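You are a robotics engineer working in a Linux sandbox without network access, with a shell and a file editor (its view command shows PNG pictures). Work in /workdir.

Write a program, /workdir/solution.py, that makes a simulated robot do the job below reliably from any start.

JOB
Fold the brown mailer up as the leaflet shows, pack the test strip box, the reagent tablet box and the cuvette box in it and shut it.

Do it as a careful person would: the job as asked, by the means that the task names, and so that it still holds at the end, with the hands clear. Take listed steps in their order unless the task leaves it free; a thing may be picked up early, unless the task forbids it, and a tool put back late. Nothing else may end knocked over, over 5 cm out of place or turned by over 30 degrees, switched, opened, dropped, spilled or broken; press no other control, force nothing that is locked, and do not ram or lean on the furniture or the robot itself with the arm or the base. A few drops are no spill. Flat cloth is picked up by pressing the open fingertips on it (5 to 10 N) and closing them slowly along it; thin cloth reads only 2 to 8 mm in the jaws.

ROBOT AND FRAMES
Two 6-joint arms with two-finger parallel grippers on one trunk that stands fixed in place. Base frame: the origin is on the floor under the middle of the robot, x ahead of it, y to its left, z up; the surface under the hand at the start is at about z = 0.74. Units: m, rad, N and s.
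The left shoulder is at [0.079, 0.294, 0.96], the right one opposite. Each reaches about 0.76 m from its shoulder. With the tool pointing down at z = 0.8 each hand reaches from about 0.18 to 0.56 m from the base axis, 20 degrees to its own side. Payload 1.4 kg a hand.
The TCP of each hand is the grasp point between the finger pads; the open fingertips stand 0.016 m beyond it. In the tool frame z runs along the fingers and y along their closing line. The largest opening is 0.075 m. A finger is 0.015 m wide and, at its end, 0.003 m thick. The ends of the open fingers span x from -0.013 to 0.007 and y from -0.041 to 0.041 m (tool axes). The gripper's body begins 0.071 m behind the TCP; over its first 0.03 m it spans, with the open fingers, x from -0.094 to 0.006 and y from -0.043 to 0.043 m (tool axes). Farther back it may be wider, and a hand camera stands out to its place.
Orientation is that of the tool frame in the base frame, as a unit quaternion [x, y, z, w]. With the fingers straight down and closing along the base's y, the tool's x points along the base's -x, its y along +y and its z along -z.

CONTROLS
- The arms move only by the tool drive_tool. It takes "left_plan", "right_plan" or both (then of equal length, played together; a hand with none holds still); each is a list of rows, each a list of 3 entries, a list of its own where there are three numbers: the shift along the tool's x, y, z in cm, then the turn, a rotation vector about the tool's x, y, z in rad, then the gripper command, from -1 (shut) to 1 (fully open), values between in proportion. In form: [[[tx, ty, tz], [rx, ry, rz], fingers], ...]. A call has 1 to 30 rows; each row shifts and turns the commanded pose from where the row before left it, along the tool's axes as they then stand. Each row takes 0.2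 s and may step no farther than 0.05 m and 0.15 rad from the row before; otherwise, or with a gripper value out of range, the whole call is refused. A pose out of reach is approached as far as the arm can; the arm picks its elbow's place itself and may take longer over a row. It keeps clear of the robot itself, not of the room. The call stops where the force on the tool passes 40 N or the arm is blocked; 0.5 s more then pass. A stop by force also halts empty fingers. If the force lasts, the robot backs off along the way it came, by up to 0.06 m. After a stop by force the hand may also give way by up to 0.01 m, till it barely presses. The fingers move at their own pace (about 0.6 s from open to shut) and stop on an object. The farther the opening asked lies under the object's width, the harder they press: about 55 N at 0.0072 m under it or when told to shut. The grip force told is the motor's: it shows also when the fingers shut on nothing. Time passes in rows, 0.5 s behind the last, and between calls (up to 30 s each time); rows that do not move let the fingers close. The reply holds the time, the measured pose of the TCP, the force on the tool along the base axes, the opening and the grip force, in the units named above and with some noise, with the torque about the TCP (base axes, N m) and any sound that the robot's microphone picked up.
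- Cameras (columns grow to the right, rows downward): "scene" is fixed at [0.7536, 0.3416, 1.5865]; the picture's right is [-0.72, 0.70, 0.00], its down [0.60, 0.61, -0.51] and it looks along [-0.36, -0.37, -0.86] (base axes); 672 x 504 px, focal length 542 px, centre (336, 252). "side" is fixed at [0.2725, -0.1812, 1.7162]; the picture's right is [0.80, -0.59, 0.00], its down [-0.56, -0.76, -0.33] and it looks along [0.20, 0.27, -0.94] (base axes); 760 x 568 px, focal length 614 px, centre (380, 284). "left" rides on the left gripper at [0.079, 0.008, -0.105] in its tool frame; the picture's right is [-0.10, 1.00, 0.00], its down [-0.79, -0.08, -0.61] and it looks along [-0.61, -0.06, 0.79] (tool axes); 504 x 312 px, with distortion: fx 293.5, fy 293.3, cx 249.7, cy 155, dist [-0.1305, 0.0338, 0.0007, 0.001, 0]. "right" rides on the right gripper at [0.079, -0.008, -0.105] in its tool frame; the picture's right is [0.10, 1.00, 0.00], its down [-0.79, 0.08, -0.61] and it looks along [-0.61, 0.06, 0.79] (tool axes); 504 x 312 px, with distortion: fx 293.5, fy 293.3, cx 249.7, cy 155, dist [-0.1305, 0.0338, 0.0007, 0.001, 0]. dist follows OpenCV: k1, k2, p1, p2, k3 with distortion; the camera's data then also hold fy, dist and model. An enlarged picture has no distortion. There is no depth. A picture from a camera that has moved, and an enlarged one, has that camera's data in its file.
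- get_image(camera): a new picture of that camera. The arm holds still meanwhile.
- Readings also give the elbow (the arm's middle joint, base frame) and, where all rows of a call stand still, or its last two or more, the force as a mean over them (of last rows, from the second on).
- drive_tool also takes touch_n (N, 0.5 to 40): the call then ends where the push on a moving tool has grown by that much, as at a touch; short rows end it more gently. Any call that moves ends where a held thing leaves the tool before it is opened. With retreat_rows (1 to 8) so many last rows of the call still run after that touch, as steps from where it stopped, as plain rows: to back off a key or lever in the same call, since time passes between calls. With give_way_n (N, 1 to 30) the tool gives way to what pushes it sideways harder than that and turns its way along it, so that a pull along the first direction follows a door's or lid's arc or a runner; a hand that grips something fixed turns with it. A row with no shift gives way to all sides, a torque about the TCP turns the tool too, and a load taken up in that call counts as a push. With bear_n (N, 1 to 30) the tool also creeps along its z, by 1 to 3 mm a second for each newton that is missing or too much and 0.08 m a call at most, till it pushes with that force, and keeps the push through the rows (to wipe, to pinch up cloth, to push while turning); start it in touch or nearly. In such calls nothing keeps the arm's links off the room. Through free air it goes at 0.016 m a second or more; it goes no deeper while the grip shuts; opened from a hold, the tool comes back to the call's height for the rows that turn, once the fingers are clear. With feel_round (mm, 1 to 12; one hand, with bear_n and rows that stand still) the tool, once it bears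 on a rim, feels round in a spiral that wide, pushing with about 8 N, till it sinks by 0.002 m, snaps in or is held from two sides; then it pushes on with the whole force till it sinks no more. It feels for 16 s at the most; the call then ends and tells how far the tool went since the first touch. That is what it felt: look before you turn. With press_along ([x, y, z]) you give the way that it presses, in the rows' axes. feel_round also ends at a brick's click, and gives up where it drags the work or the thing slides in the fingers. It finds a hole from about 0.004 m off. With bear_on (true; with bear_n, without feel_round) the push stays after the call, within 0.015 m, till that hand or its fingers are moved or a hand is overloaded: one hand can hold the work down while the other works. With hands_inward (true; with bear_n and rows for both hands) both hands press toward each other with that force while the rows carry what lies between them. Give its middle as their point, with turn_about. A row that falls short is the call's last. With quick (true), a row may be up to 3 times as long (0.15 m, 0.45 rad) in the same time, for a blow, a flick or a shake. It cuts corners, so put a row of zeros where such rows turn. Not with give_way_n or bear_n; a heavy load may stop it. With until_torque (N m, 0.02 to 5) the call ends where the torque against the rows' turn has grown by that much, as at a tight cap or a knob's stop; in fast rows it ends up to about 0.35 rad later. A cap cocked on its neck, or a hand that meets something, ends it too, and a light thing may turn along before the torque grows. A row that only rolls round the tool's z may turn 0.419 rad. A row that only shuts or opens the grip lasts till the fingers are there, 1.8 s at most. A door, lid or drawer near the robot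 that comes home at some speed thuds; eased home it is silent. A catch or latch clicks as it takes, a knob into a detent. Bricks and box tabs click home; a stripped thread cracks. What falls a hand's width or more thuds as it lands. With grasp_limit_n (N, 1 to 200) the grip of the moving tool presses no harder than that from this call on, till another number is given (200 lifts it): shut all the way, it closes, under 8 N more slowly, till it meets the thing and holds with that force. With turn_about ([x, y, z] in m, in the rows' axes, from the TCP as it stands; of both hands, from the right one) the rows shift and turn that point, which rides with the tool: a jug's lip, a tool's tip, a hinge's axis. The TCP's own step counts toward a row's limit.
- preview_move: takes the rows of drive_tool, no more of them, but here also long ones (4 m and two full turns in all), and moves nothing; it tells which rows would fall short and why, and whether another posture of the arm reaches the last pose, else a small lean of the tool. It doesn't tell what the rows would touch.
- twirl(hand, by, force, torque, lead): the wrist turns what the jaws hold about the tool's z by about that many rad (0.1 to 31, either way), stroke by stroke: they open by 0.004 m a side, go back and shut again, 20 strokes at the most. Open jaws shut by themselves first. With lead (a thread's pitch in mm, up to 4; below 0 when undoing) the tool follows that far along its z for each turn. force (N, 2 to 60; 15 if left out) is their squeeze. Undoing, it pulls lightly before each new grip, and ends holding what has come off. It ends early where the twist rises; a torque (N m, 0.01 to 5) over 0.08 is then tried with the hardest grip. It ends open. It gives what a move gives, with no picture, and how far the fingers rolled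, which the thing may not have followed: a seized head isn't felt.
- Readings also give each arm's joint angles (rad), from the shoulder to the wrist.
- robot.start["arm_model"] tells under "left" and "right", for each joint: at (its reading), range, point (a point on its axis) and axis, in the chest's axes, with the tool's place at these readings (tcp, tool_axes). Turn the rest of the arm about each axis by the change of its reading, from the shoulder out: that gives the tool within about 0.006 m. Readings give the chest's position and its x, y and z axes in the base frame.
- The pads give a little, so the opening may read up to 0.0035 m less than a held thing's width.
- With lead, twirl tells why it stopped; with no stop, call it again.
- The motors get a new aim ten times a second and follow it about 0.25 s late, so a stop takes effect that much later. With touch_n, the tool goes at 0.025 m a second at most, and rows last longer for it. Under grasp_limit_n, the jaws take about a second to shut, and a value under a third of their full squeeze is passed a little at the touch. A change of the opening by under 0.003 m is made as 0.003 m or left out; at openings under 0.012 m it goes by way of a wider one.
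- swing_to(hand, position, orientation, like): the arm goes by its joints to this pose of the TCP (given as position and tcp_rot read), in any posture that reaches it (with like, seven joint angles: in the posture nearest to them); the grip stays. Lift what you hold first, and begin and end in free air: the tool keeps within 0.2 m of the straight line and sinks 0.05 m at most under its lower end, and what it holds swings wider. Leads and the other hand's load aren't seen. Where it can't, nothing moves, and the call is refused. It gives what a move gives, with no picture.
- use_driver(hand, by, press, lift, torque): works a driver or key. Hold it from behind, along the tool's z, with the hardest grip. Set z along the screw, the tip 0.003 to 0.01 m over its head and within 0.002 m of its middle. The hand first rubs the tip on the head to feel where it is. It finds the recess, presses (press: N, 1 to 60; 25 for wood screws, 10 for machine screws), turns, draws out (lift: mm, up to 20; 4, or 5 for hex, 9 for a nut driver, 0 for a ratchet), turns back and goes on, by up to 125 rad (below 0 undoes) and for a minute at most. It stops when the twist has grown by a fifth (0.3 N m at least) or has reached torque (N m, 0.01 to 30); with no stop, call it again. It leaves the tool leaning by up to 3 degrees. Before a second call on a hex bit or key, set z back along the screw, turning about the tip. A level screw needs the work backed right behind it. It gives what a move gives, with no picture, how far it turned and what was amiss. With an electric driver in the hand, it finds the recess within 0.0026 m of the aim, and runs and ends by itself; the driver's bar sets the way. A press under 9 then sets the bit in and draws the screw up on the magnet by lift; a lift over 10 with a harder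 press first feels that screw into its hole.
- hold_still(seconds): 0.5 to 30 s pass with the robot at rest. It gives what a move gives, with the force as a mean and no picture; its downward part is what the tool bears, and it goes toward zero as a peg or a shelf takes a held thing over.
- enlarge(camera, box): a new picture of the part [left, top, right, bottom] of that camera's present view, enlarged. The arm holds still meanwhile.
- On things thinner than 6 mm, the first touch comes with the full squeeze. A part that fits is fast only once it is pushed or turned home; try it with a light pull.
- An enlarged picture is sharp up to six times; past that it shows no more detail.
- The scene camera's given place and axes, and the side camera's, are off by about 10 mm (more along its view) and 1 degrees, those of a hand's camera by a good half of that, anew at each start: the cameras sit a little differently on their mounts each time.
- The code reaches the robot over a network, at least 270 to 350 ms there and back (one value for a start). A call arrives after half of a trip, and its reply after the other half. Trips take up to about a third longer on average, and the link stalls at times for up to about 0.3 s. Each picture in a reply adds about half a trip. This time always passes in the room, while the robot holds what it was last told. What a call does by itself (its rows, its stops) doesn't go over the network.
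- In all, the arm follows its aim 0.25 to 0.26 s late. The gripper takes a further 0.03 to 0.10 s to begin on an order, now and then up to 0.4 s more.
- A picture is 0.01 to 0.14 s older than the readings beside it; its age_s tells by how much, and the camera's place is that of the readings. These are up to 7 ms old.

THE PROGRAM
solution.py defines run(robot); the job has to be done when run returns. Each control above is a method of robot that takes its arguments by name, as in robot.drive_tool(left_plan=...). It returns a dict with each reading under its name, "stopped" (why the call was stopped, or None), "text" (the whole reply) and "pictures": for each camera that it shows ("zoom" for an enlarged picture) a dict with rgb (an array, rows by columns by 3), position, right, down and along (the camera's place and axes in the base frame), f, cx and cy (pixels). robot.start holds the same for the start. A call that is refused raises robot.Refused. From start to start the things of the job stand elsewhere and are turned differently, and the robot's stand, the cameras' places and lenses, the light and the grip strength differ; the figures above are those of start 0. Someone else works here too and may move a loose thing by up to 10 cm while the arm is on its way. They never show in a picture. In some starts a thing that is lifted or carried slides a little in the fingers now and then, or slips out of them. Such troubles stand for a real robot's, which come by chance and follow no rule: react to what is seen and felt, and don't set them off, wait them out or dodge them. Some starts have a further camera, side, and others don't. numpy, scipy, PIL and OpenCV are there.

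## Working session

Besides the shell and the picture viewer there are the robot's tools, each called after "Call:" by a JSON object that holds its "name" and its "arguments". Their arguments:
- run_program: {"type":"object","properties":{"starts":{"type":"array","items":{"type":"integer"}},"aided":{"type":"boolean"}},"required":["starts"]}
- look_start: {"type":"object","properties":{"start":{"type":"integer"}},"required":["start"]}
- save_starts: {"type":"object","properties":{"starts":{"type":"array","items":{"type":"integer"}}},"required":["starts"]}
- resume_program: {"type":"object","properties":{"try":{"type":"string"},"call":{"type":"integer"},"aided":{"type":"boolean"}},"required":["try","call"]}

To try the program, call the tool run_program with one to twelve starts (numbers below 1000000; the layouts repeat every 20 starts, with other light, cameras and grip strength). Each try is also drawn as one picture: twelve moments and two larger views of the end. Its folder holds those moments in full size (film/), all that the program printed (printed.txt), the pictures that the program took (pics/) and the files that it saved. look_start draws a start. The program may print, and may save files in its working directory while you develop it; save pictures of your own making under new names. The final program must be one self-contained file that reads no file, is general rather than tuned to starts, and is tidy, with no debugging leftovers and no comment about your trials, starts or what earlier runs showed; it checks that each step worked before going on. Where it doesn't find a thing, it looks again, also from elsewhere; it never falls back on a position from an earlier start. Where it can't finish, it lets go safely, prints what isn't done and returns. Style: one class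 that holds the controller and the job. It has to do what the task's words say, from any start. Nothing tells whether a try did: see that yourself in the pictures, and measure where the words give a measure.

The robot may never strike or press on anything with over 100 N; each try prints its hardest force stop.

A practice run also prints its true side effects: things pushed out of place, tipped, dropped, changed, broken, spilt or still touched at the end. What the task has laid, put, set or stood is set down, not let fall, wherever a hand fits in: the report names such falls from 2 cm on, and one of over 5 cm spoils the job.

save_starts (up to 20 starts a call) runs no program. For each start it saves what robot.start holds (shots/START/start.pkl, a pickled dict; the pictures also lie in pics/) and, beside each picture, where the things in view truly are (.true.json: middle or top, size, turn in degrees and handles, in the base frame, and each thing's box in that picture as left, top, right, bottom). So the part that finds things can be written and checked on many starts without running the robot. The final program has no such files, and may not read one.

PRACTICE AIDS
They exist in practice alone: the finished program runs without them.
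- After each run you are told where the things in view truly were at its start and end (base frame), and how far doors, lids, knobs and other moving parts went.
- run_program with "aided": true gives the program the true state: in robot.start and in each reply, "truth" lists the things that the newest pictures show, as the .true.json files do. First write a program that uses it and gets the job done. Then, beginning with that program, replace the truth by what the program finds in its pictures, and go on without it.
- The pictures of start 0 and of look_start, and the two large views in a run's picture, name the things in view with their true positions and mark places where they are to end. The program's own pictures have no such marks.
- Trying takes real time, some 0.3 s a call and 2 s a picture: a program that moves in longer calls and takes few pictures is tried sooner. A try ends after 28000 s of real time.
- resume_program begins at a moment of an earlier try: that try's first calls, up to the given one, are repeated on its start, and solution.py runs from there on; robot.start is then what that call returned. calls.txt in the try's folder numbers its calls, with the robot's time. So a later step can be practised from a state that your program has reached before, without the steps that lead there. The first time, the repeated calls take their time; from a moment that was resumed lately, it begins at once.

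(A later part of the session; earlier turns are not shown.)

Call:
{"name": "resume_program", "arguments": {"try": "085_start134", "call": 315, "aided": true}}

```text
start 134: the program ran to its end; ended at 630 s after 18 calls; force stops 0; side effects: kit box front is still touched; kit box left inner is still touched; picture: runs/103_start134/film.png
truly, at the start (base frame, m): brown mailer middle [0.413, -0.045, 0.741], turned -88.0 degrees; test strip box middle [0.427, 0.297, 0.748], turned -49.0 degrees; brown mailer inside top [0.417, -0.045, 0.743], turned -88.0 degrees; reagent tablet box middle [0.573, 0.173, 0.749], turned 158.0 degrees; cuvette box middle [0.584, -0.242, 0.748], turned 28.0 degrees; brown mailer front wall middle [0.329, -0.048, 0.741], turned to 0.0 degrees (shut 90.0, open 0.0); brown mailer right front ear middle [0.334, -0.166, 0.741], turned to -0.0 degrees (shut 90.0, open 0.0); brown mailer left front ear middle [0.326, 0.071, 0.741], turned to -0.0 degrees (shut 90.0, open 0.0); brown mailer right outer wall middle [0.417, -0.174, 0.741], turned to -0.0 degrees (shut 90.0, open 0.0); brown mailer left wall top middle [0.407, 0.118, 0.741], turned to 0.0 degrees (shut 90.0, open 0.0); brown mailer left inner wall middle [0.406, 0.151, 0.741], turned to 0.0 degrees (shut 90.0, open 0.0); brown mailer left outer wall middle [0.409, 0.084, 0.741], turned to -0.0 degrees (shut 90.0, open 0.0); brown mailer right wall top middle [0.419, -0.208, 0.741], turned to 0.0 degrees (shut 90.0, open 0.0); brown mailer right inner wall middle [0.42, -0.241, 0.741], turned to 0.0 degrees (shut 90.0, open 0.0); brown mailer back wall middle [0.498, -0.042, 0.741], turned to -0.0 degrees (shut 90.0, open 0.0); brown mailer right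 back ear middle [0.5, -0.161, 0.741], turned to 0.0 degrees (shut 90.0, open 0.0)
truly, at the end (base frame, m): brown mailer middle [0.368, 0.005, 0.741], turned -90.0 degrees; test strip box middle [0.374, 0.432, 0.748], turned -90.0 degrees; brown mailer inside top [0.372, 0.005, 0.743], turned -90.0 degrees; reagent tablet box middle [0.48, 0.432, 0.749], turned 90.0 degrees; cuvette box middle [0.373, -0.43, 0.748], turned 89.0 degrees; brown mailer left front ear middle [0.337, 0.1, 0.77], turned to 89.9 degrees (shut 90.0, open 0.0); brown mailer left inner wall middle [0.367, 0.084, 0.78], turned to 91.5 degrees (shut 90.0, open 0.0); brown mailer left outer wall middle [0.367, 0.104, 0.772], turned to 88.6 degrees (shut 90.0, open 0.0); brown mailer left wall top middle [0.367, 0.102, 0.804], turned to 58.9 degrees (shut 90.0, open 0.0); brown mailer right front ear middle [0.338, -0.091, 0.77], turned to 87.6 degrees (shut 90.0, open 0.0); brown mailer front wall middle [0.314, 0.005, 0.772], turned to 90.9 degrees (shut 90.0, open 0.0); brown mailer left back ear middle [0.404, 0.1, 0.775], turned to 89.1 degrees (shut 90.0, open 0.0); brown mailer right outer wall middle [0.368, -0.124, 0.742], turned to 0.8 degrees (shut 90.0, open 0.0); brown mailer right back ear middle [0.405, -0.09, 0.775], turned to 89.6 degrees (shut 90.0, open 0.0); brown mailer right wall top middle [0.368, -0.158, 0.742], turned to 0.7 degrees (shut 90.0, open 0.0); brown mailer back wall middle [0.428, 0.005, 0.771], turned to 77.3 degrees (shut 90.0, open 0.0)
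truly, parts that move: brown mailer front wall turns from 90 (shut) to 0 (open) degrees: 0 at the start, 0 to 91.1 on the way, 90.9 at the end; brown mailer right front ear turns from 90 (shut) to 0 (open) degrees: -0 at the start, -0 to 87.6 on the way, 87.6 at the end; brown mailer left front ear turns from 90 (shut) to 0 (open) degrees: -0 at the start, -0 to 90.1 on the way, 89.9 at the end; brown mailer right outer wall turns from 90 (shut) to 0 (open) degrees: -0 at the start, -0 to 3.3 on the way, 0.8 at the end; brown mailer left wall top turns from 90 (shut) to 0 (open) degrees: 0 at the start, 0 to 67.9 on the way, 58.9 at the end; brown mailer left inner wall turns from 90 (shut) to 0 (open) degrees: 0 at the start, 0 to 91.5 on the way, 91.5 at the end; brown mailer left outer wall turns from 90 (shut) to 0 (open) degrees: -0 at the start, -0 to 90.4 on the way, 88.6 at the end; brown mailer right wall top turns from 90 (shut) to 0 (open) degrees: 0 at the start, 0 to 0.8 on the way, 0.7 at the end
```

Call:
{"name": "resume_program", "arguments": {"try": "085_start134", "call": 315, "aided": true}}

```text
start 134: the program ran to its end; ended at 630 s after 18 calls; force stops 0; side effects: kit box front is still touched; kit box left inner is still touched; picture: runs/104_start134/film.png
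truly, at the start (base frame, m): brown mailer middle [0.413, -0.045, 0.741], turned -88.0 degrees; test strip box middle [0.427, 0.297, 0.748], turned -49.0 degrees; brown mailer inside top [0.417, -0.045, 0.743], turned -88.0 degrees; reagent tablet box middle [0.573, 0.173, 0.749], turned 158.0 degrees; cuvette box middle [0.584, -0.242, 0.748], turned 28.0 degrees; brown mailer front wall middle [0.329, -0.048, 0.741], turned to 0.0 degrees (shut 90.0, open 0.0); brown mailer right front ear middle [0.334, -0.166, 0.741], turned to -0.0 degrees (shut 90.0, open 0.0); brown mailer left front ear middle [0.326, 0.071, 0.741], turned to -0.0 degrees (shut 90.0, open 0.0); brown mailer right outer wall middle [0.417, -0.174, 0.741], turned to -0.0 degrees (shut 90.0, open 0.0); brown mailer left wall top middle [0.407, 0.118, 0.741], turned to 0.0 degrees (shut 90.0, open 0.0); brown mailer left inner wall middle [0.406, 0.151, 0.741], turned to 0.0 degrees (shut 90.0, open 0.0); brown mailer left outer wall middle [0.409, 0.084, 0.741], turned to -0.0 degrees (shut 90.0, open 0.0); brown mailer right wall top middle [0.419, -0.208, 0.741], turned to 0.0 degrees (shut 90.0, open 0.0); brown mailer right inner wall middle [0.42, -0.241, 0.741], turned to 0.0 degrees (shut 90.0, open 0.0); brown mailer back wall middle [0.498, -0.042, 0.741], turned to -0.0 degrees (shut 90.0, open 0.0); brown mailer right back ear middle [0.5, -0.161, 0.741], turned to 0.0 degrees (shut 90.0, open 0.0)
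truly, at the end (base frame, m): brown mailer middle [0.366, 0.007, 0.741], turned -89.0 degrees; test strip box middle [0.374, 0.432, 0.748], turned -90.0 degrees; brown mailer inside top [0.37, 0.007, 0.743], turned -89.0 degrees; reagent tablet box middle [0.48, 0.432, 0.749], turned 90.0 degrees; cuvette box middle [0.373, -0.43, 0.748], turned 89.0 degrees; brown mailer left front ear middle [0.334, 0.101, 0.77], turned to 89.4 degrees (shut 90.0, open 0.0); brown mailer left outer wall middle [0.364, 0.106, 0.772], turned to 88.8 degrees (shut 90.0, open 0.0); brown mailer left inner wall middle [0.364, 0.085, 0.776], turned to 54.5 degrees (shut 90.0, open 0.0); brown mailer left wall top middle [0.364, 0.103, 0.802], turned to 97.3 degrees (shut 90.0, open 0.0); brown mailer right front ear middle [0.339, -0.09, 0.77], turned to 87.6 degrees (shut 90.0, open 0.0); brown mailer left back ear middle [0.396, 0.102, 0.772], turned to 89.8 degrees (shut 90.0, open 0.0); brown mailer front wall middle [0.313, 0.005, 0.772], turned to 91.1 degrees (shut 90.0, open 0.0); brown mailer right back ear middle [0.401, -0.088, 0.772], turned to 89.6 degrees (shut 90.0, open 0.0); brown mailer right outer wall middle [0.369, -0.122, 0.742], turned to 0.8 degrees (shut 90.0, open 0.0); brown mailer left lid wing middle [0.417, 0.117, 0.855], turned to 9.4 degrees (shut 90.0, open 0.0); brown mailer back wall middle [0.422, 0.008, 0.772], turned to 85.7 degrees (shut 90.0, open 0.0)
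truly, parts that move: brown mailer front wall turns from 90 (shut) to 0 (open) degrees: 0 at the start, 0 to 92.5 on the way, 91.1 at the end; brown mailer right front ear turns from 90 (shut) to 0 (open) degrees: -0 at the start, -0 to 87.6 on the way, 87.6 at the end; brown mailer left front ear turns from 90 (shut) to 0 (open) degrees: -0 at the start, -0 to 90 on the way, 89.4 at the end; brown mailer right outer wall turns from 90 (shut) to 0 (open) degrees: -0 at the start, -0 to 3.3 on the way, 0.8 at the end; brown mailer left wall top turns from 90 (shut) to 0 (open) degrees: 0 at the start, 0 to 97.3 on the way, 97.3 at the end; brown mailer left inner wall turns from 90 (shut) to 0 (open) degrees: 0 at the start, 0 to 54.5 on the way, 54.5 at the end; brown mailer left outer wall turns from 90 (shut) to 0 (open) degrees: -0 at the start, -0 to 90.4 on the way, 88.8 at the end; brown mailer right wall top turns from 90 (shut) to 0 (open) degrees: 0 at the start, 0 to 0.8 on the way, 0.7 at the end
```

```bash
cd /workdir; grep -h "^P\|^X" runs/{102,103,104}_start134/log.txt | cut -c1-110
```

```text
P variant (4, 1, (-14, 0))
P lo=49.4 lt=7.8 li=6.8 back=85.2 lbe=86.6 lfe=89.8 lw=9.4 lid=6.0 [-20.  168.6  72.1] 30 [3.6, 2.5, -2.2]
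P lo=68.3 lt=6.9 li=6.0 back=85.2 lbe=86.6 lfe=89.8 lw=9.4 lid=6.0 [-20.7 147.3  76.9] 58 [2.5, 2.3, -1.0]
P lo=84.5 lt=6.8 li=5.9 back=85.2 lbe=88.5 lfe=89.8 lw=9.4 lid=6.0 [-21.6 118.5  81.6] 61 [-0.7, 2.1, 2.8]
P lo=90.4 lt=13.9 li=11.7 back=85.2 lbe=90.1 lfe=90.1 lw=9.4 lid=6.0 [-11.   97.7  77.4] 61 [-1.2, 1.8, 2.8]
P lo=90.4 lt=27.3 li=13.1 back=85.2 lbe=90.1 lfe=90.0 lw=9.4 lid=6.0 [-10.6  90.2  70.3] 54 [-1.5, 2.4, 1.0]
P lo=90.3 lt=55.6 li=11.7 back=85.2 lbe=89.9 lfe=90.0 lw=9.4 lid=6.0 [-10.1  89.7  62.5] 48 [-1.0, -0.2, 2.5]
P lo=87.0 lt=93.0 li=11.0 back=85.2 lbe=89.0 lfe=89.9 lw=9.4 lid=6.0 [-11.   91.   51.6] 45 [-1.2, 1.5, 3.5]
P lo=88.0 lt=94.5 li=30.4 back=84.7 lbe=89.2 lfe=89.9 lw=9.4 lid=6.0 [-11.4  87.1  41.9] 48 [-2.6, 1.0, 3.7]
P lo=88.6 lt=95.2 li=50.7 back=85.0 lbe=89.7 lfe=89.4 lw=9.4 lid=6.0 [-11.5  87.4  25.7] 48 [0.1, -0.5, 1.2]
P lo=88.8 lt=95.8 li=55.3 back=85.3 lbe=89.7 lfe=89.4 lw=9.4 lid=6.0 [-10.7  87.5  18.5] 45 [0.7, -1.1, 2.3]
P variant (4, 1, (0, -14))
P lo=49.1 lt=7.7 li=6.7 back=85.4 lbe=86.6 lfe=89.8 lw=9.4 lid=5.9 [ -7.  168.6  71.9] 30 [2.8, 3.1, -2.3]
P lo=67.4 lt=7.1 li=6.2 back=85.4 lbe=86.6 lfe=89.8 lw=10.2 lid=5.9 [ -6.5 147.3  77.3] 58 [0.6, 1.7, 1.6]
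P lo=83.8 lt=6.9 li=6.1 back=85.4 lbe=87.6 lfe=89.8 lw=10.2 lid=5.9 [ -7.6 118.7  80.7] 61 [0.5, 1.3, 2.3]
P lo=90.4 lt=12.3 li=10.3 back=85.4 lbe=90.1 lfe=90.0 lw=10.2 lid=5.9 [-24.3  98.7  77.8] 61 [0.1, 2.1, 2.6]
P lo=90.4 lt=25.5 li=13.3 back=85.4 lbe=90.6 lfe=90.1 lw=10.2 lid=5.9 [-24.2  90.5  70.6] 54 [-0.9, 2.2, -0.6]
P lo=90.3 lt=53.7 li=12.5 back=85.4 lbe=93.6 lfe=90.0 lw=10.2 lid=5.9 [-23.9  88.7  62.6] 48 [2.6, -0.8, 1.7]
P lo=88.0 lt=67.9 li=37.8 back=85.4 lbe=90.9 lfe=89.9 lw=10.2 lid=5.9 [-24.6  90.5  52.9] 45 [-0.6, 0.4, 4.5]
P lo=88.3 lt=66.5 li=63.0 back=85.4 lbe=90.7 lfe=89.9 lw=10.2 lid=5.9 [-24.4  87.1  42. ] 48 [-1.2, 2.0, 3.7]
P lo=88.4 lt=61.3 li=86.1 back=85.4 lbe=89.0 lfe=89.9 lw=10.2 lid=5.9 [-24.5  87.   26.5] 48 [-0.7, 1.2, 3.0]
P lo=88.6 lt=58.9 li=91.5 back=77.3 lbe=89.1 lfe=89.9 lw=10.2 lid=5.9 [-22.   85.2  19.8] 45 [0.1, -0.5, 4.1]
P variant (0, 1, (-11, -11))
P lo=49.6 lt=7.8 li=6.8 back=85.1 lbe=86.6 lfe=89.8 lw=9.4 lid=6.0 [-17.6 168.4  71.9] 30 [1.4, 0.4, -1.6]
P lo=68.5 lt=6.6 li=5.8 back=85.1 lbe=86.6 lfe=89.8 lw=9.4 lid=6.0 [-17.8 147.6  77.2] 58 [3.3, 1.4, -2.6]
P lo=84.8 lt=6.6 li=5.7 back=85.1 lbe=88.6 lfe=89.8 lw=9.4 lid=6.0 [-18.4 118.7  81. ] 61 [-0.1, 1.3, -0.4]
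P lo=90.4 lt=13.4 li=11.2 back=85.1 lbe=90.1 lfe=90.0 lw=9.4 lid=6.0 [-20.9  98.5  77.6] 61 [1.5, 1.9, 1.2]
P lo=90.4 lt=29.7 li=13.2 back=85.1 lbe=90.1 lfe=90.0 lw=9.4 lid=6.0 [-20.6  87.8  70.6] 54 [-2.1, 2.5, 3.4]
P lo=90.1 lt=58.1 li=12.2 back=85.1 lbe=89.6 lfe=89.9 lw=9.4 lid=6.0 [-19.8  86.2  62.7] 46 [0.4, -0.4, 0.6]
P lo=85.1 lt=89.2 li=14.2 back=85.1 lbe=91.6 lfe=89.9 lw=9.4 lid=6.0 [-20.4  89.8  53.4] 42 [2.5, -1.3, 4.1]
P lo=87.8 lt=92.3 li=35.3 back=85.1 lbe=89.2 lfe=89.8 lw=9.4 lid=6.0 [-20.4  88.8  42.6] 46 [-0.9, -0.1, 3.5]
P lo=88.7 lt=96.7 li=50.3 back=85.5 lbe=89.8 lfe=89.4 lw=9.4 lid=6.0 [-21.4  88.1  25.9] 46 [-2.1, 1.7, 3.2]
P lo=88.8 lt=97.3 li=54.5 back=85.7 lbe=89.8 lfe=89.4 lw=9.4 lid=6.0 [-20.8  87.9  18.1] 46 [0.3, -0.9, 2.8]
```

```bash
cd /workdir && cp old/p1_geom.py old/p4_job.py . && diff old/p3_ctrl.py p3_ctrl.py; wc -l p*.py && cat p4_job.py
```

```text
  228 p1_geom.py
  361 p2_vision.py
  321 p3_ctrl.py
  577 p4_job.py
   18 pr.py
 1505 total

    def get_ready(self):
        """Finds the blank, calibrates both arms on it and measures the free table."""
        views = [self.view_of(name, picture) for name, picture in self.robot.start['pictures'].items()]
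        for posture in OVERVIEW:
            score, self.place = find_blank(views + self.look_from([posture], place=BASE) + [self.look('scene')])
            if score > 0.3 and any(self.calibrate() < most for most in (4, 5, 9)):
                self.free_depth = free_depth(self.look_from(OVERVIEW[:2], place=BASE), self.place)
                return
            views = []
        raise Trouble('the flat blank was not found')

    # ---- The small boxes

    def side_of(self, place):
        return 'left' if place[1] > 0 else 'right'

    def in_mailer_frame(self, place):
        return np.r_[(about(Z, -self.place[2]) @ (place - self.place))[:2], place[2] - self.place[2]]

    def rest(self):
        with contextlib.suppress(Interrupted):
            self.move(**{hand: stance(hand, *WATCH[0]) for hand in HANDS}, place=self.viewpoint())

    def close_look(self, name, place):
        """The place of a box as seen from close above, or None if it is not about there."""
        hand, used = self.side_of(place), 0
        for least in (0.85, 0.78, 0.7):
            stations = (backed(self.box_grip(place, SIDE[hand] * heading, lean, OPEN), 115)
                        for lean in (-17, 0, -33, 15, -45) for heading in (0, -45, 45, -90))
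            for station in list(itertools.islice(filter(partial(self.can_reach, hand), stations), used + 1))[-1:]:
                with contextlib.suppress(Interrupted):
                    self.drive(hand, [station] * 2, place=BASE)
            score, seen = next(((score, seen) for score, seen in find_boxes(self.look(hand), name)
                                if score > 0.6 and np.linalg.norm((seen - place)[:2]) < 130), (0, place))
            in_middle = np.linalg.norm((seen - place)[:2]) < 25
            if in_middle and score > least:
                return seen
            place, used = seen, used + in_middle
        return None

    def search(self):
        """For each box the likely places on the table, the likeliest first."""
        self.rest()
        views = self.look_from(SEARCH, place=BASE)
        self.rest()
        self.free_sides, places = free_sides(views), {}
        for name in BOXES:
            found = [(score, place) for view in views for score, place in find_boxes(view, name)
                     if score > 0.55 and (place[0] < self.free_depth - 15 or abs(place[1]) > 240)]
            places[name] = [place for _, place in distinct(found)]
        return places

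    def locate(self, name):
        """Looks for a box where it was last, then all over the table."""
        guesses = [self.boxes[name]] if name in self.boxes else []
        for _ in range(3):
            for guess in guesses[:4]:
                place = self.close_look(name, guess)
                if place is not None:
                    self.boxes[name] = place
                    return place
            found = self.search()
            self.boxes = {**{key: places[0] for key, places in found.items() if places}, **self.boxes}
            guesses = found[name]
        raise Trouble(f'the {name} was not found')

    def box_grip(self, place, heading, lean, opening=0, lift=0):
        """The station that holds a box across its width, with the wrist leaning along its length."""
        yaw = about(Z, heading)
        return np.array([*place[:2], 6 + lift]) + yaw @ U * lean / 4, yaw @ attitude(0, lean, 0), opening

    def grips(self, hand, place, leans):
        """The headings and leans at which a hand can take a box."""
        heading = (place[2] + 90) % 180 - 90
        return [(turned, lean) for lean in leans for turned in (heading, heading - np.copysign(180, heading))
                if all(self.can_reach(hand, self.box_grip(place, turned, lean, lift=lift)) for lift in (0, 70))]

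    def pick_up(self, hand, name, heading, lean):
        place, width = self.boxes[name], BOXES[name][1]
        self.drive(hand, [self.box_grip(place, heading, lean, width + 24, lift) for lift in (70, 25, 0)],
                   place=BASE, step=25)
        self.drive(hand, [self.box_grip(place, heading, lean)] * 6, place=BASE, grasp_limit_n=16)
        if abs(self.gap(hand) - width) > 5:
            raise Interrupted(f'the {name} was missed')

    def carry(self, hand, name, way, place):
        """Carries a box along these stations and sets it down at the last."""
        try:
            self.drive(hand, way, place=place, step=25)
        finally:
            self.boxes[name] = np.r_[self.pose(hand, BASE)[0][:2], 0]
        width = self.gap(hand)
        if width < BOXES[name][1] - 6:
            raise Interrupted(f'the {name} slipped out')
        loose = (*way[-1][:2], width + 6)
        self.drive(hand, [loose] * 3 + [shifted(loose, 25 * Z), shifted(loose, [-5, 0, 90])], place=place,
                   step=25, grasp_limit_n=200)

    def slide_nearer(self, name):
        """Slides a box that cannot be gripped where it lies toward the middle of the hand's reach."""
        place = self.boxes[name]
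        hand, top = self.side_of(place), np.r_[place[:2], BOXES[name][2] - 1]
        way = np.r_[430 - place[0], SIDE[hand] * 330 - place[1], 0]
        way *= min(1, 100 / np.linalg.norm(way))
        for heading, lean in itertools.product((-90, 0), (0, -20, 15, -35, 28, -50)):
            tool = attitude(SIDE[hand] * heading, lean, 0)
            if all(self.can_reach(hand, (tip, tool)) for tip in (top, top + 45 * Z, top + way)):
                self.drive(hand, [(top + z * Z, tool, 0) for z in (45, 6, 1)], place=BASE, step=25)
                self.drive(hand, [(tip, tool, 0, -6 * Z) for tip in (top, top + way, top + way)]
                           + [(top + way + z * Z, tool, 0) for z in (3, 45)], place=BASE, step=12)
                self.boxes[name] = place + way
                return
        raise Trouble(f'the {name} is out of reach')

    def park(self, name, tried=0):
        """Moves a box to a free spot at the side of the table, with its length along x."""
        place = self.boxes[name]
        hand = self.side_of(place)
        others = [other[:2] for key, other in self.boxes.items() if key != name]
        spots = [np.array([x, SIDE[hand] * PARKED, 0]) for x in (380, 490, 430, 350, 460, 520, 335, 550)]
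        leans = np.roll((-17, 0, -33, 15), -(tried // 2))
        plans = ((grip, spot) for grip in self.grips(hand, place, leans) for spot in spots
                 if all(np.linalg.norm(spot[:2] - other) > 92 for other in others)
                 and (0, grip[1]) in self.grips(hand, spot, grip[1:]))
        grip, spot = next(plans, (None, None))
        if not grip:
            return self.slide_nearer(name)
        self.pick_up(hand, name, *grip)
        self.carry(hand, name, [self.box_grip(place, *grip, lift=30), self.box_grip(spot, 0, grip[1], lift=30),
                                self.box_grip(spot, 0, grip[1], lift=6), self.box_grip(spot, 0, grip[1])], BASE)

    def clear_work_area(self):
        """Makes sure that no box lies where the blank or the hands will pass."""
        for name in BOXES:
            for tried in range(7):
                if abs(self.locate(name)[1]) > PARKED - 35:
                    break
                try:
                    self.park(name, tried)
                except Interrupted:
                    self.let_go()
            else:
                raise Trouble(f'the {name} could not be moved aside')
        self.rest()

    def put_in(self, name, slot, tries):
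        place = self.locate(name)
        hand = self.side_of(place)
        grip = next(iter(self.grips(hand, place, [-33])), None)
        if next(tries) == 3 or not grip:
            return self.park(name)
        self.pick_up(hand, name, *grip)
        rot, tilt = frame_of(self.place)[0], about(U, slot / 6)

        def over(v, lift, tilted=np.eye(3)):
            tip, tool, _ = self.box_grip((4, v), 0, -33, lift=lift)
            return rot @ tip + [*self.place[:2], 0], rot @ tilted @ tool, 0

        beside = SIDE[hand] * 200
        self.carry(hand, name, [self.box_grip(place, *grip, lift=30), over(beside, 30), over(beside * 0.8, 88),
                                *(over(slot, lift + abs(slot) / 18, tilt) for lift in (85, 30, 12, CARD))], BASE)

    def is_packed(self, name):
        u, v, _ = self.in_mailer_frame(self.boxes[name])
        return abs(u) < 60 and abs(v) < 130 and max(share_inside(view, name, self.place) for view in self.views) > 0.35

    # ---- The front and back walls

    def drag(self, goal, u, v):
        """Slides the mailer to goal under the fingertips, which press on it at u and at v on each side."""
        count = int(max(np.linalg.norm((goal - self.place)[:2]) / 10, abs(goal[2] - self.place[2]) / 4)) + 2
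        ways, ends = {}, {}
        for hand, k in SIDE.items():
            path = [about(Z, place[2]) @ [u, k * v, 2] + [place[0], place[1], 0]
                    for place in np.linspace(self.place, goal, count)]
            tool = about(Z, (self.place[2] + goal[2]) / 2) @ attitude(k * 60, -6, k * 10)
            push = 12 * (0.35 * (path[-1] - path[0]) / (np.linalg.norm(path[-1] - path[0]) + 1) - Z)
            ways[hand] = ([(path[0] + z * Z, tool, 0) for z in (60, 6, 1)] + [(path[0], tool, 0, -12 * Z)]
                          + [(tip, tool, 0, push) for tip in path])
            ends[hand] = ways[hand][-1]
        self.move(**ways, place=BASE)
        short = {hand: (ends[hand][0] - self.pose(hand, BASE)[0]) * [1, 1, 0] for hand in HANDS}
        self.move(**{hand: [(tip + 1.5 * short[hand], tool, 0, push)] * 2 + [(tip, tool, 0, -12 * Z)]
                     + [(tip + z * Z, tool, 0) for z in (2, 50)] for hand, (tip, tool, _, push) in ends.items()},
                  place=BASE)
        self.place = goal

    def bring_to(self, least, most):
        """Sets the mailer straight in front of the robot, with its middle between these x."""
        def there():
            (x, y, yaw), slack = self.place, next(slacks)
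            return least - slack < x < most + slack and abs(y) < 15 + slack and abs(yaw) < 4.5 + slack

        slacks, spot = iter((0, 0, 1, 2, 4, 6)), (80, 120) if self.folds['back'] < 5 else (-10, 135)
        self.attempt(partial(self.drag, np.array([max(most - 8, (least + most) / 2), 0, 0]), *spot), there, tries=5)

    def prise(self, wall, squeezes):
        """Lifts a flat wall a little: one finger holds its crease down, the other takes its edge up."""
        outward = U if wall == 'back' else -U

        def lever(angle, span=56, press=32, share=0.0, opening=0):
            rot, shift = panel_frames({wall: angle})[wall]
            tool = rot @ turn(np.cross(Z, outward) * 3 / span) @ attitude(-90)
            across, force = closing_line(tool, rot @ outward), -press * Z
            edge = rot @ ((115.5 if opening else 112.5) * outward + 104 * V) + shift
            return (edge - 1.2 * Z - across * span / 2, tool, opening,
                    np.r_[force, np.cross(across * span * (share - 0.5), force)])

        down, up = self.holder(0, 0, attitude(0, 0, -38), 24)
        ready = lever(0, 64, 0, opening=64)
        self.move([shifted(ready, 40 * Z), shifted(ready, 12 * Z)], down[0])
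        self.move(right=down[:-1])
        self.drive('left', [shifted(ready, 4 * Z), shifted(ready, 1.5 * Z), lever(0, 64, share=0.35, opening=64)], step=5)
        self.drive('left', [lever(0, 57, share=0.25)] * 6, grasp_limit_n=next(squeezes))
        for angle in (5, 10, 15, 20, 26, 32, 38, 38, 38, 26, 15):
            if self.gap('left') < 48:
                raise Interrupted(f'the {wall} wall slipped from the finger')
            self.drive('left', lever(angle), spin=4)
        loose = lever(15, 62, 0, opening=self.gap('left') + 7)
        self.move([(*lever(15)[:2], loose[2], -20 * Z)] * 2 + [loose], down[-1], grasp_limit_n=200)
        for _ in range(3):  # rocking frees a finger that is wedged in the slit beside the ear
            self.drive('left', [(backed(loose, distance)[0], about(U, rock) @ loose[1])
                                for rock, distance in ((0, 3), (12, 4), (-12, 6), (12, 8), (0, 14))], spin=6)
            if self.reading['left_wrist_force'][2] > -6:
                break
        self.drive('left', backed(loose, 50))
        self.move(right=up)

    def holder(self, u, v, tool, press, pull=0):
        """The stations that bring shut fingertips down to hold the card, and those that lift them."""
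        on = (np.array([u, v, 2.0]), tool, 0)
        return ([backed(on, 50), shifted(on, 6 * Z), shifted(on, Z), (*on, -press / 2 * Z), (*on, [pull, 0, -press])],
                [shifted(on, 2 * Z), shifted(on, 10 * Z), backed(on, 50)])

    def lift_back(self):
        """Takes the lid's left wing between the open fingers and swings the back wall half up."""
        def fork(angle, push=0, out=0):
            tool, rot = about(-V, 15 + angle / 4) @ attitude(0, 0, 60), about(-V, angle)
            edge = [54, 138.5 + out, CARD / 2] + rot @ [131, 0, -CARD / 2]
            return (edge + 16 * tool[:, 2] - 6 * tool[:, 0] + 15 * closing_line(tool, Z), tool, 30,
                    push * rot @ [0, -0.4, 1])

        down, up = self.holder(-5, -30, attitude(90, -20, -30), 20)
        start = self.folds['back'] - 2.5
        self.move(stance('left', (140, 190, 90), (-45, 0, 30), 30), down[0])
        self.move(fork(start, out=35), down)
        self.move(fork(start), step=15)
        self.move([fork(angle, 2.2) for angle in np.linspace(start + 9, 110, 10)], step=20)
        self.wait(4)
        self.move([fork(angle) for angle in (95, 80, 65, 55)] + [fork(55, out=60)], step=20)
        self.move(right=up)

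    def overfold_front(self):
        """Pushes the front wall so far over that it springs back to upright."""
        def stick(angle, push=0, off=0, over=10):
            tool = attitude(np.interp(angle, [90, 140], [90, 125]), -18, -25)
            radius, over = np.interp(angle, [90, 115], [60, 50]), np.interp(angle, [90, 120], [over, 0])
            tip = [-54, -28, CARD / 2] + about(V, angle) @ [-radius, 0, -CARD / 2]
            return tip + over * tool[:, 2] - (4 + off) * U, tool, 0, push * about(V, max(angle, 45)) @ Z

        down, up = self.holder(30, -26, attitude(-90, 8, 30), 26, -3)
        start = max(self.folds['front'] - 7, 10)
        self.move(down[0], shifted(stick(start, off=8), 50 * Z))
        self.move(down, stick(start, off=8))
        self.move(right=[stick(start, 7.5)] * 3, step=8)
        self.move(right=[stick(angle, 7.5) for angle in (20, 30, 45, 60, 72) if angle > start], step=8)
        for push in (7.5, 9.5, 11.5):  # the finger may go deeper only once the wall is steep
            if self.pose('right')[0][0] < -82:
< truncated lines 277-300 >
... 147, 147)], step=5)
        self.wait(6)
        self.move([stick(135, 85, 0, 20), stick(125, 140, 0, 20), stick(110, 195, 0, 20), stick(95, 220, -20, 30, 20),
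                   stick(80, 220, -30, 35, 15), stick(80, 220, -30, 35, -25)], step=25)
        self.move(stance('left', (40, 170, 260), (-45, -10, 30)), up)

    def raise_wall(self, wall, span, action, least, outcome, tries=3):
        """Sets the mailer within this span of x and works on a wall till it stands at least so steep."""
        def lift():
            self.bring_to(*span)
            action()
        self.attempt(lift, lambda: self.folds[wall] > least, outcome, tries=tries)

    # ---- The ears and the side walls

    def vise(self, hand, opening=0, press=0, wall=None, tilt=0):
        """The station of a hand that pinches the front wall; tilt raises the mailer's far side so much."""
        k = SIDE[hand]
        bend = about(V, (self.folds['front'] if wall is None else wall) - 90)
        tip = [-54, k * 54, CARD / 2] + bend @ (32 * Z)
        pivot = k * (98 if self.folds[hand + ' outer'] > 45 else 228) * V
        roll = about(U, -k * np.degrees(tilt / (abs(pivot[1]) + 228)))
        return roll @ (tip - pivot) + pivot, roll @ bend @ attitude(-k * 90, 0, k * 36), opening, -press * Z

    @contextlib.contextmanager
    def front_wall_held(self, hand):
        wide = self.vise(hand, 36)
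        self.drive(hand, [backed(wide, 70), backed(wide, 35), wide])
        self.drive(hand, [self.vise(hand)] * 4)
        if not self.pinches_card(hand):
            raise Interrupted('the front wall was missed')
        self.drive(hand, [self.vise(hand, wall=88, press=press) for press in (5, 14)])
        self.folds['front'] = 88
        yield
        loose = self.vise(hand, 30, wall=87)
        self.drive(hand, [self.vise(hand, wall=88), loose, loose, backed(loose, 80)])

    @contextlib.contextmanager
    def lid_held(self, hand, wall=90, press=0):
        """Pinches the lid from the side, over its wing, and holds it in line with the back wall."""
        def jaws(opening, angle=wall, press=0):
            bend = about(V, 90 - angle)
            tip, tool = stance(hand, (0, 72, 117), (-90, 0, 70))[:2]
            return [54, 0, CARD / 2] + bend @ tip, bend @ tool, opening, -press * Z

        found = self.folds['back'] + self.folds['lid'] / 2
        wide = jaws(40, found)
        self.drive(hand, [shifted(backed(wide, 110), [-40, 0, 20]), backed(wide, 100), backed(wide, 40), wide])
        self.drive(hand, [jaws(0, found)] * 4)
        if not self.pinches_card(hand):
            raise Interrupted('the lid was missed')
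        self.drive(hand, jaws(0, press=press))
        self.folds['lid'] = 0
        yield
        self.drive(hand, [jaws(0)] + [jaws(24)] * 3 + [backed(jaws(24), 100)])

    def fold_ear(self, hand, wall):
        name = f'{hand} {wall} ear'
        u, angles = (88, (80, -30, 33)) if wall == 'back' else (-88, (72, 2, 30))
        tool = stance(hand, 0, angles)[1]

        def stick(angle, off=5, push=0):
            tip, inward = on_panel(name, [u, SIDE[hand] * 133, -off], {**self.folds, name: angle})
            return tip, tool, 0, push * inward

        start = min(self.folds[name], 40)
        behind = stick(start, 26)
        self.drive(hand, [backed(behind, 90), backed(behind, 40), behind])
        self.drive(hand, [stick(angle, push=2.8) for angle in np.linspace(start, 142, 12)], step=12)
        self.wait(5)
        self.drive(hand, [stick(angle) for angle in (120, 100, 80, 62)] + [backed(stick(62), 90)], step=20)

    def fold_in(self, hand, wall):
        """Folds an ear in while the other hand keeps the ear's wall from giving way."""
        def fold():
            with self.lid_held(other, 87, 4) if wall == 'back' else self.front_wall_held(other):
                self.fold_ear(hand, wall)

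        name, other = f'{hand} {wall} ear', OTHER[hand]
        self.attempt(fold, lambda: self.folds[name] >= 55, {name: 86})

    def nudge_back_wall(self, hand):
        """Pushes the back wall upright from behind, so that its ear lies low."""
        def stick(u, v, z, push=0):
            return stance(hand, (u, v, z), (0, 0, 58), 0, -push * U)

        self.drive(hand, [stick(60, 200, 90), stick(92, 150, 50), stick(92, 80, 38)])
        self.drive(hand, [stick(66, 80, 40, 2), stick(60, 80, 40, 5), stick(60, 80, 40, 5)], step=10)
        self.drive(hand, [stick(80, 80, 40), stick(80, 170, 60)])

    def astride(self, hand, v, z, opening=0, press=0, lean=0):
        return stance(hand, (-6, v, z), (0, -28, lean), opening, -press * Z)

    def roll_over(self, hand):
        """Stands a side wall up and rolls its inner wall over the ears, ending astride of both."""
        k, other, way = SIDE[hand], OTHER[hand], []
        for v, z, lean_u, lean_v, opening, push_v, push_z in SIDE_ROLL:
            tool = about(U, -k * lean_v) @ attitude(0, lean_u, 0)
            way.append(([-6, k * v, z] + k * tool[:, 1] * opening / 2, tool, opening, [0, k * push_v, push_z]))
        if not self.side_is_up(other):
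            self.nudge_back_wall(hand)
        if self.folds[hand + ' outer'] < 15:
            self.move(**{hand: [shifted(way[0], [0, k * 45, 62]), shifted(way[0], [0, k * 45, 2])],
                         other: [self.vise(other, wall=90), self.vise(other, wall=92, tilt=40)]})
        else:
            self.drive(hand, [shifted(way[0], [0, k * 45, 62]), shifted(way[0], [0, k * 45, 2])])
        self.drive(hand, way[0])
        self.drive(other, [self.vise(other, wall=90), self.vise(other, wall=91, press=15)], step=5)
        self.drive(hand, way[1:6], step=15)
        for part in (way[6:8], way[8:10], way[10:12], way[12:]):
            self.drive(hand, part, step=10)

    def snap_in(self, hand):
        """Squeezes the inner wall against the outer one, then draws it down till its tabs click home."""
        astride = partial(self.astride, hand)
        self.drive(hand, [astride(86, 22, 32)] * 2)
        for squeeze, lean in ((18, 0), (22, 3), (26, 6), (31, 8), (37, 10), (45, 10)):
            self.drive(hand, [astride(93, 23, lean=lean)] * 6, grasp_limit_n=squeeze)
            if self.gap(hand) < 11 + 0.4 * lean:
                break
        else:
            raise Interrupted('the inner wall would not go in')
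        for z, press in ((23, 0), (22, 10), (20, 16), (17, 20), (14, 22), (11, 22)):
            if self.clicks < 2:
                self.drive(hand, [astride(94, z, 0, press)] * 2)
        self.drive(hand, [astride(94, self.pose(hand)[0][2] + 2)] * 2)
        self.drive(hand, [astride(94, 14, 20)] * 2, grasp_limit_n=200)
        self.drive(hand, backed(astride(95, 10, 22), 100))

    def side_is_up(self, hand):
        return self.folds[hand + ' outer'] > 75  # by itself it would spring half open

    def fold_side(self, hand):
        def fold():
            with self.front_wall_held(OTHER[hand]):
                self.survey(hands=[hand])
                if self.side_is_up(hand):
                    self.drive(hand, [backed(self.astride(hand, 90, 22, 36), distance) for distance in (90, 0)])
                else:
                    self.clicks = 0
                    self.roll_over(hand)
                self.snap_in(hand)
            self.folds.update({f'{hand} back ear': 90, f'{hand} front ear': 90, 'back': 90})

        self.clicks = 0
        locked, sprung = ({f'{hand} {part}': angle for part, angle in zip(('outer', 'top', 'inner'), angles)}
                          for angles in ((90, 80, 99), (51, 54, 40)))
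        self.attempt(fold, lambda: self.side_is_up(hand) and self.clicks > 0, locked, sprung)
        self.folds.update(locked)

    # ---- The lid

    def fold_flap(self):
        def stick(angle, off=5, push=0):
            tip, inward = on_panel('flap', [263, 0, -off], {**self.folds, 'flap': angle})
            lean = np.interp(angle, [0, 90, 130], [-5, -20, -35])
            return tip - 5 * U, attitude(90, lean, -45), 0, push * inward

        with self.lid_held('left'):
            start = np.clip(self.folds['flap'] - 10, 0, 30)
            behind = stick(start, 25)
            self.drive('right', [shifted(behind, [-30, -120, 30]), backed(behind, 45), behind])
            self.sweep('right', partial(stick, push=5.5), start, 116, self.rider('left', [54, 0, 167]))
            self.wait(5)
            self.drive('right', [stick(angle) for angle in (102, 84, 66, 47)] + [backed(stick(47), 90)], step=20)
            self.drive('right', stance('right', (20, 210, 200), (0, 0, 48)))

    def fold_wing(self, hand):
        def stick(angle, off=5, push=0):
            tip, inward = on_panel(name, [163, SIDE[hand] * 124, -off], {**self.folds, name: angle})
            lean = np.interp(angle, [0, 60, 150], [10, 0, -14])
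            return tip, stance(hand, 0, (78, lean, 50))[1], 0, push * inward

        name = hand + ' wing'
        with self.front_wall_held(OTHER[hand]):
            self.survey(hands=[hand])
            start = min(self.folds[name], 40)
            behind, drift = stick(start, 22), self.rider(OTHER[hand], [54, SIDE[hand] * 87, 110])
            self.drive(hand, [backed(behind, 110), backed(behind, 45), behind])
            self.drive(hand, [stick(angle, push=4.5) for angle in np.linspace(start, 135, 11)], step=12)
            self.sweep(hand, partial(stick, push=4), 135, 160, drift)
            self.wait(5)
            self.drive(hand, [stick(angle) for angle in (120, 100, 80, 62)] + [backed(stick(62), 90)], step=20)

    def shut(self):
        """Brings the lid down in the open fingers, tucks the flap in and presses the lid home."""
        def cradle(lid, flap, along, lean, push_u=0, push_z=0, slack=0):
            folds, tool = {'back': 90, 'lid': lid, 'flap': flap}, attitude(90, lean, -25)
            across, on_flap = closing_line(tool, U), on_panel('flap', [220 + along, 15, 0], folds)[0]
            corner, inward = on_panel('lid', [220, 0, 0], folds)
            opening = (corner - on_flap) @ inward / (across @ inward) + slack
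            return on_flap + across * opening / 2 + 2.5 * Z, tool, opening, [push_u, 0, push_z]

        def presser(lid, lean, push_u=0):
            tool, tip = attitude(90, lean, -25), on_panel('lid', [190, 15, -1], {'back': 90, 'lid': lid})[0]
            return tip - 19 * closing_line(tool, U) + 2.5 * Z, tool, 38, [push_u, 0, -6]

        def backstop(u=60, v=15, z=42, push=0):
            return stance('left', (u, v, z), (0, 0, 58), 0, -push * U)

        first = cradle(0, 100, 22, -4, 0, -7, 5)
        self.move([backstop(70, 230, 90), backstop(95, 150, 50), backstop(85), backstop(65)],
                  [([-40, -110, 230], *first[1:3]), shifted(first, [0, -10, 40]), shifted(first, 22 * Z)])
        for station in (first, *(cradle(lid, max(101 - lid, 74), 22, -4, push_u, push_z) for lid, push_u, push_z in (
                (5, -1.5, -8), (12, -1.5, -7), (20, -1, -5.5), (30, -0.8, -4), (40, -0.5, -3.5)))):
            with contextlib.suppress(Slipped):
                self.move(right=station, step=5)
        self.move(backstop(push=0.5))
        self.guide('right', [cradle(*tuck) for tuck in TUCK])
        for press in ((74, -22, 2), (80, -8), (86, 3), (90, 8), (92.5, 9), (93.5, 9), (94.5, 9)):
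            with contextlib.suppress(Slipped):
                self.move(right=[presser(*press)] * 2, step=4)
            if press[0] > 92 and self.pose('right')[0][2] < 65.6:
                break
        self.wait(6)
        self.pressed_home = self.pose('right')[0][2] < 70.5
        last = presser(92, 9)
        self.move([backstop(90, 60, 45), backstop(90, 220, 100)],
                  [shifted(last, 8 * Z), shifted(last, [-30, -120, 100])], step=15)
        self.wait(3)
        self.folds.update({'left wing': 90, 'right wing': 90, 'flap': 85})

    # ---- The job

    def withdraw(self):
        self.move(**{hand: stance(hand, *OVERVIEW[0], OPEN) for hand in HANDS}, place=BASE)

    def steps(self):
        """The job's steps in their order, each with what it does."""
        def farthest():
            return min(362, self.free_depth - 292)

        def prise(wall):
            most = farthest() if wall == 'back' else 366
            self.raise_wall(wall, (most - 29, most), partial(self.prise, wall, itertools.cycle((25, 21, 27))), 8,
                            {'back': 14, 'floor': 13} if wall == 'back' else {'front': 14}, 6)

        def lift_back():
            self.raise_wall('back', (farthest() - 37, farthest() + 8), self.lift_back, 40,
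                            {'back': 51, 'floor': 0, 'left wing': 10})

        def until(action, crease, least, outcome):
            return partial(self.attempt, action, lambda: self.folds[crease] > least, outcome)

        yield 'find the mailer', self.get_ready
        yield 'make room for folding', self.clear_work_area
        yield 'prise the back wall up', partial(prise, 'back')
        yield 'lift the back wall', lift_back
        yield 'prise the front wall up', partial(prise, 'front')
        yield 'fold the front wall', partial(self.raise_wall, 'front', (386, 402), self.overfold_front, 75,
                                             {'front': 88, 'left front ear': -12, 'right front ear': -12})
        yield 'fold the back wall', until(self.overfold_back, 'back', 74,
                                          {'back': 87, 'front': 72, 'left back ear': -12, 'right back ear': -12})
        for wall in ('front', 'back'):
            for hand in HANDS:
                yield f'fold the {hand} {wall} ear in', partial(self.fold_in, hand, wall)
        for hand in HANDS:
            yield f'roll the {hand} wall', partial(self.fold_side, hand)
        for name, slot in zip(BOXES, (53, 0, -53)):
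            yield f'pack the {name}', partial(self.attempt, partial(self.put_in, name, slot, itertools.count()),
                                              partial(self.is_packed, name), tries=6)
        yield 'fold the flap', until(self.fold_flap, 'flap', 45, {'flap': 64})
        for hand in HANDS:
            wing = hand + ' wing'
            yield f'fold the {wing}', until(partial(self.fold_wing, hand), wing, 60, {wing: 88})
        yield 'shut the lid', partial(self.attempt, self.shut, lambda: self.pressed_home and self.folds['lid'] > 82,
                                      {'lid': 90})
        yield 'take the hands away', self.withdraw

    def do_job(self):
        steps = list(self.steps())
        for number, (text, step) in enumerate(steps):
            try:
                step()
            except Exception as trouble:
                with contextlib.suppress(self.robot.Refused):
                    self.let_go()
                print(f'Could not {text}: {trouble}. Not done:', ', '.join(text for text, _ in steps[number:]))
                return
            print(f'Done: {text}.')
        print('The mailer is folded, packed and shut.')


def run(robot):
    MailerPacker(robot).do_job()
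```

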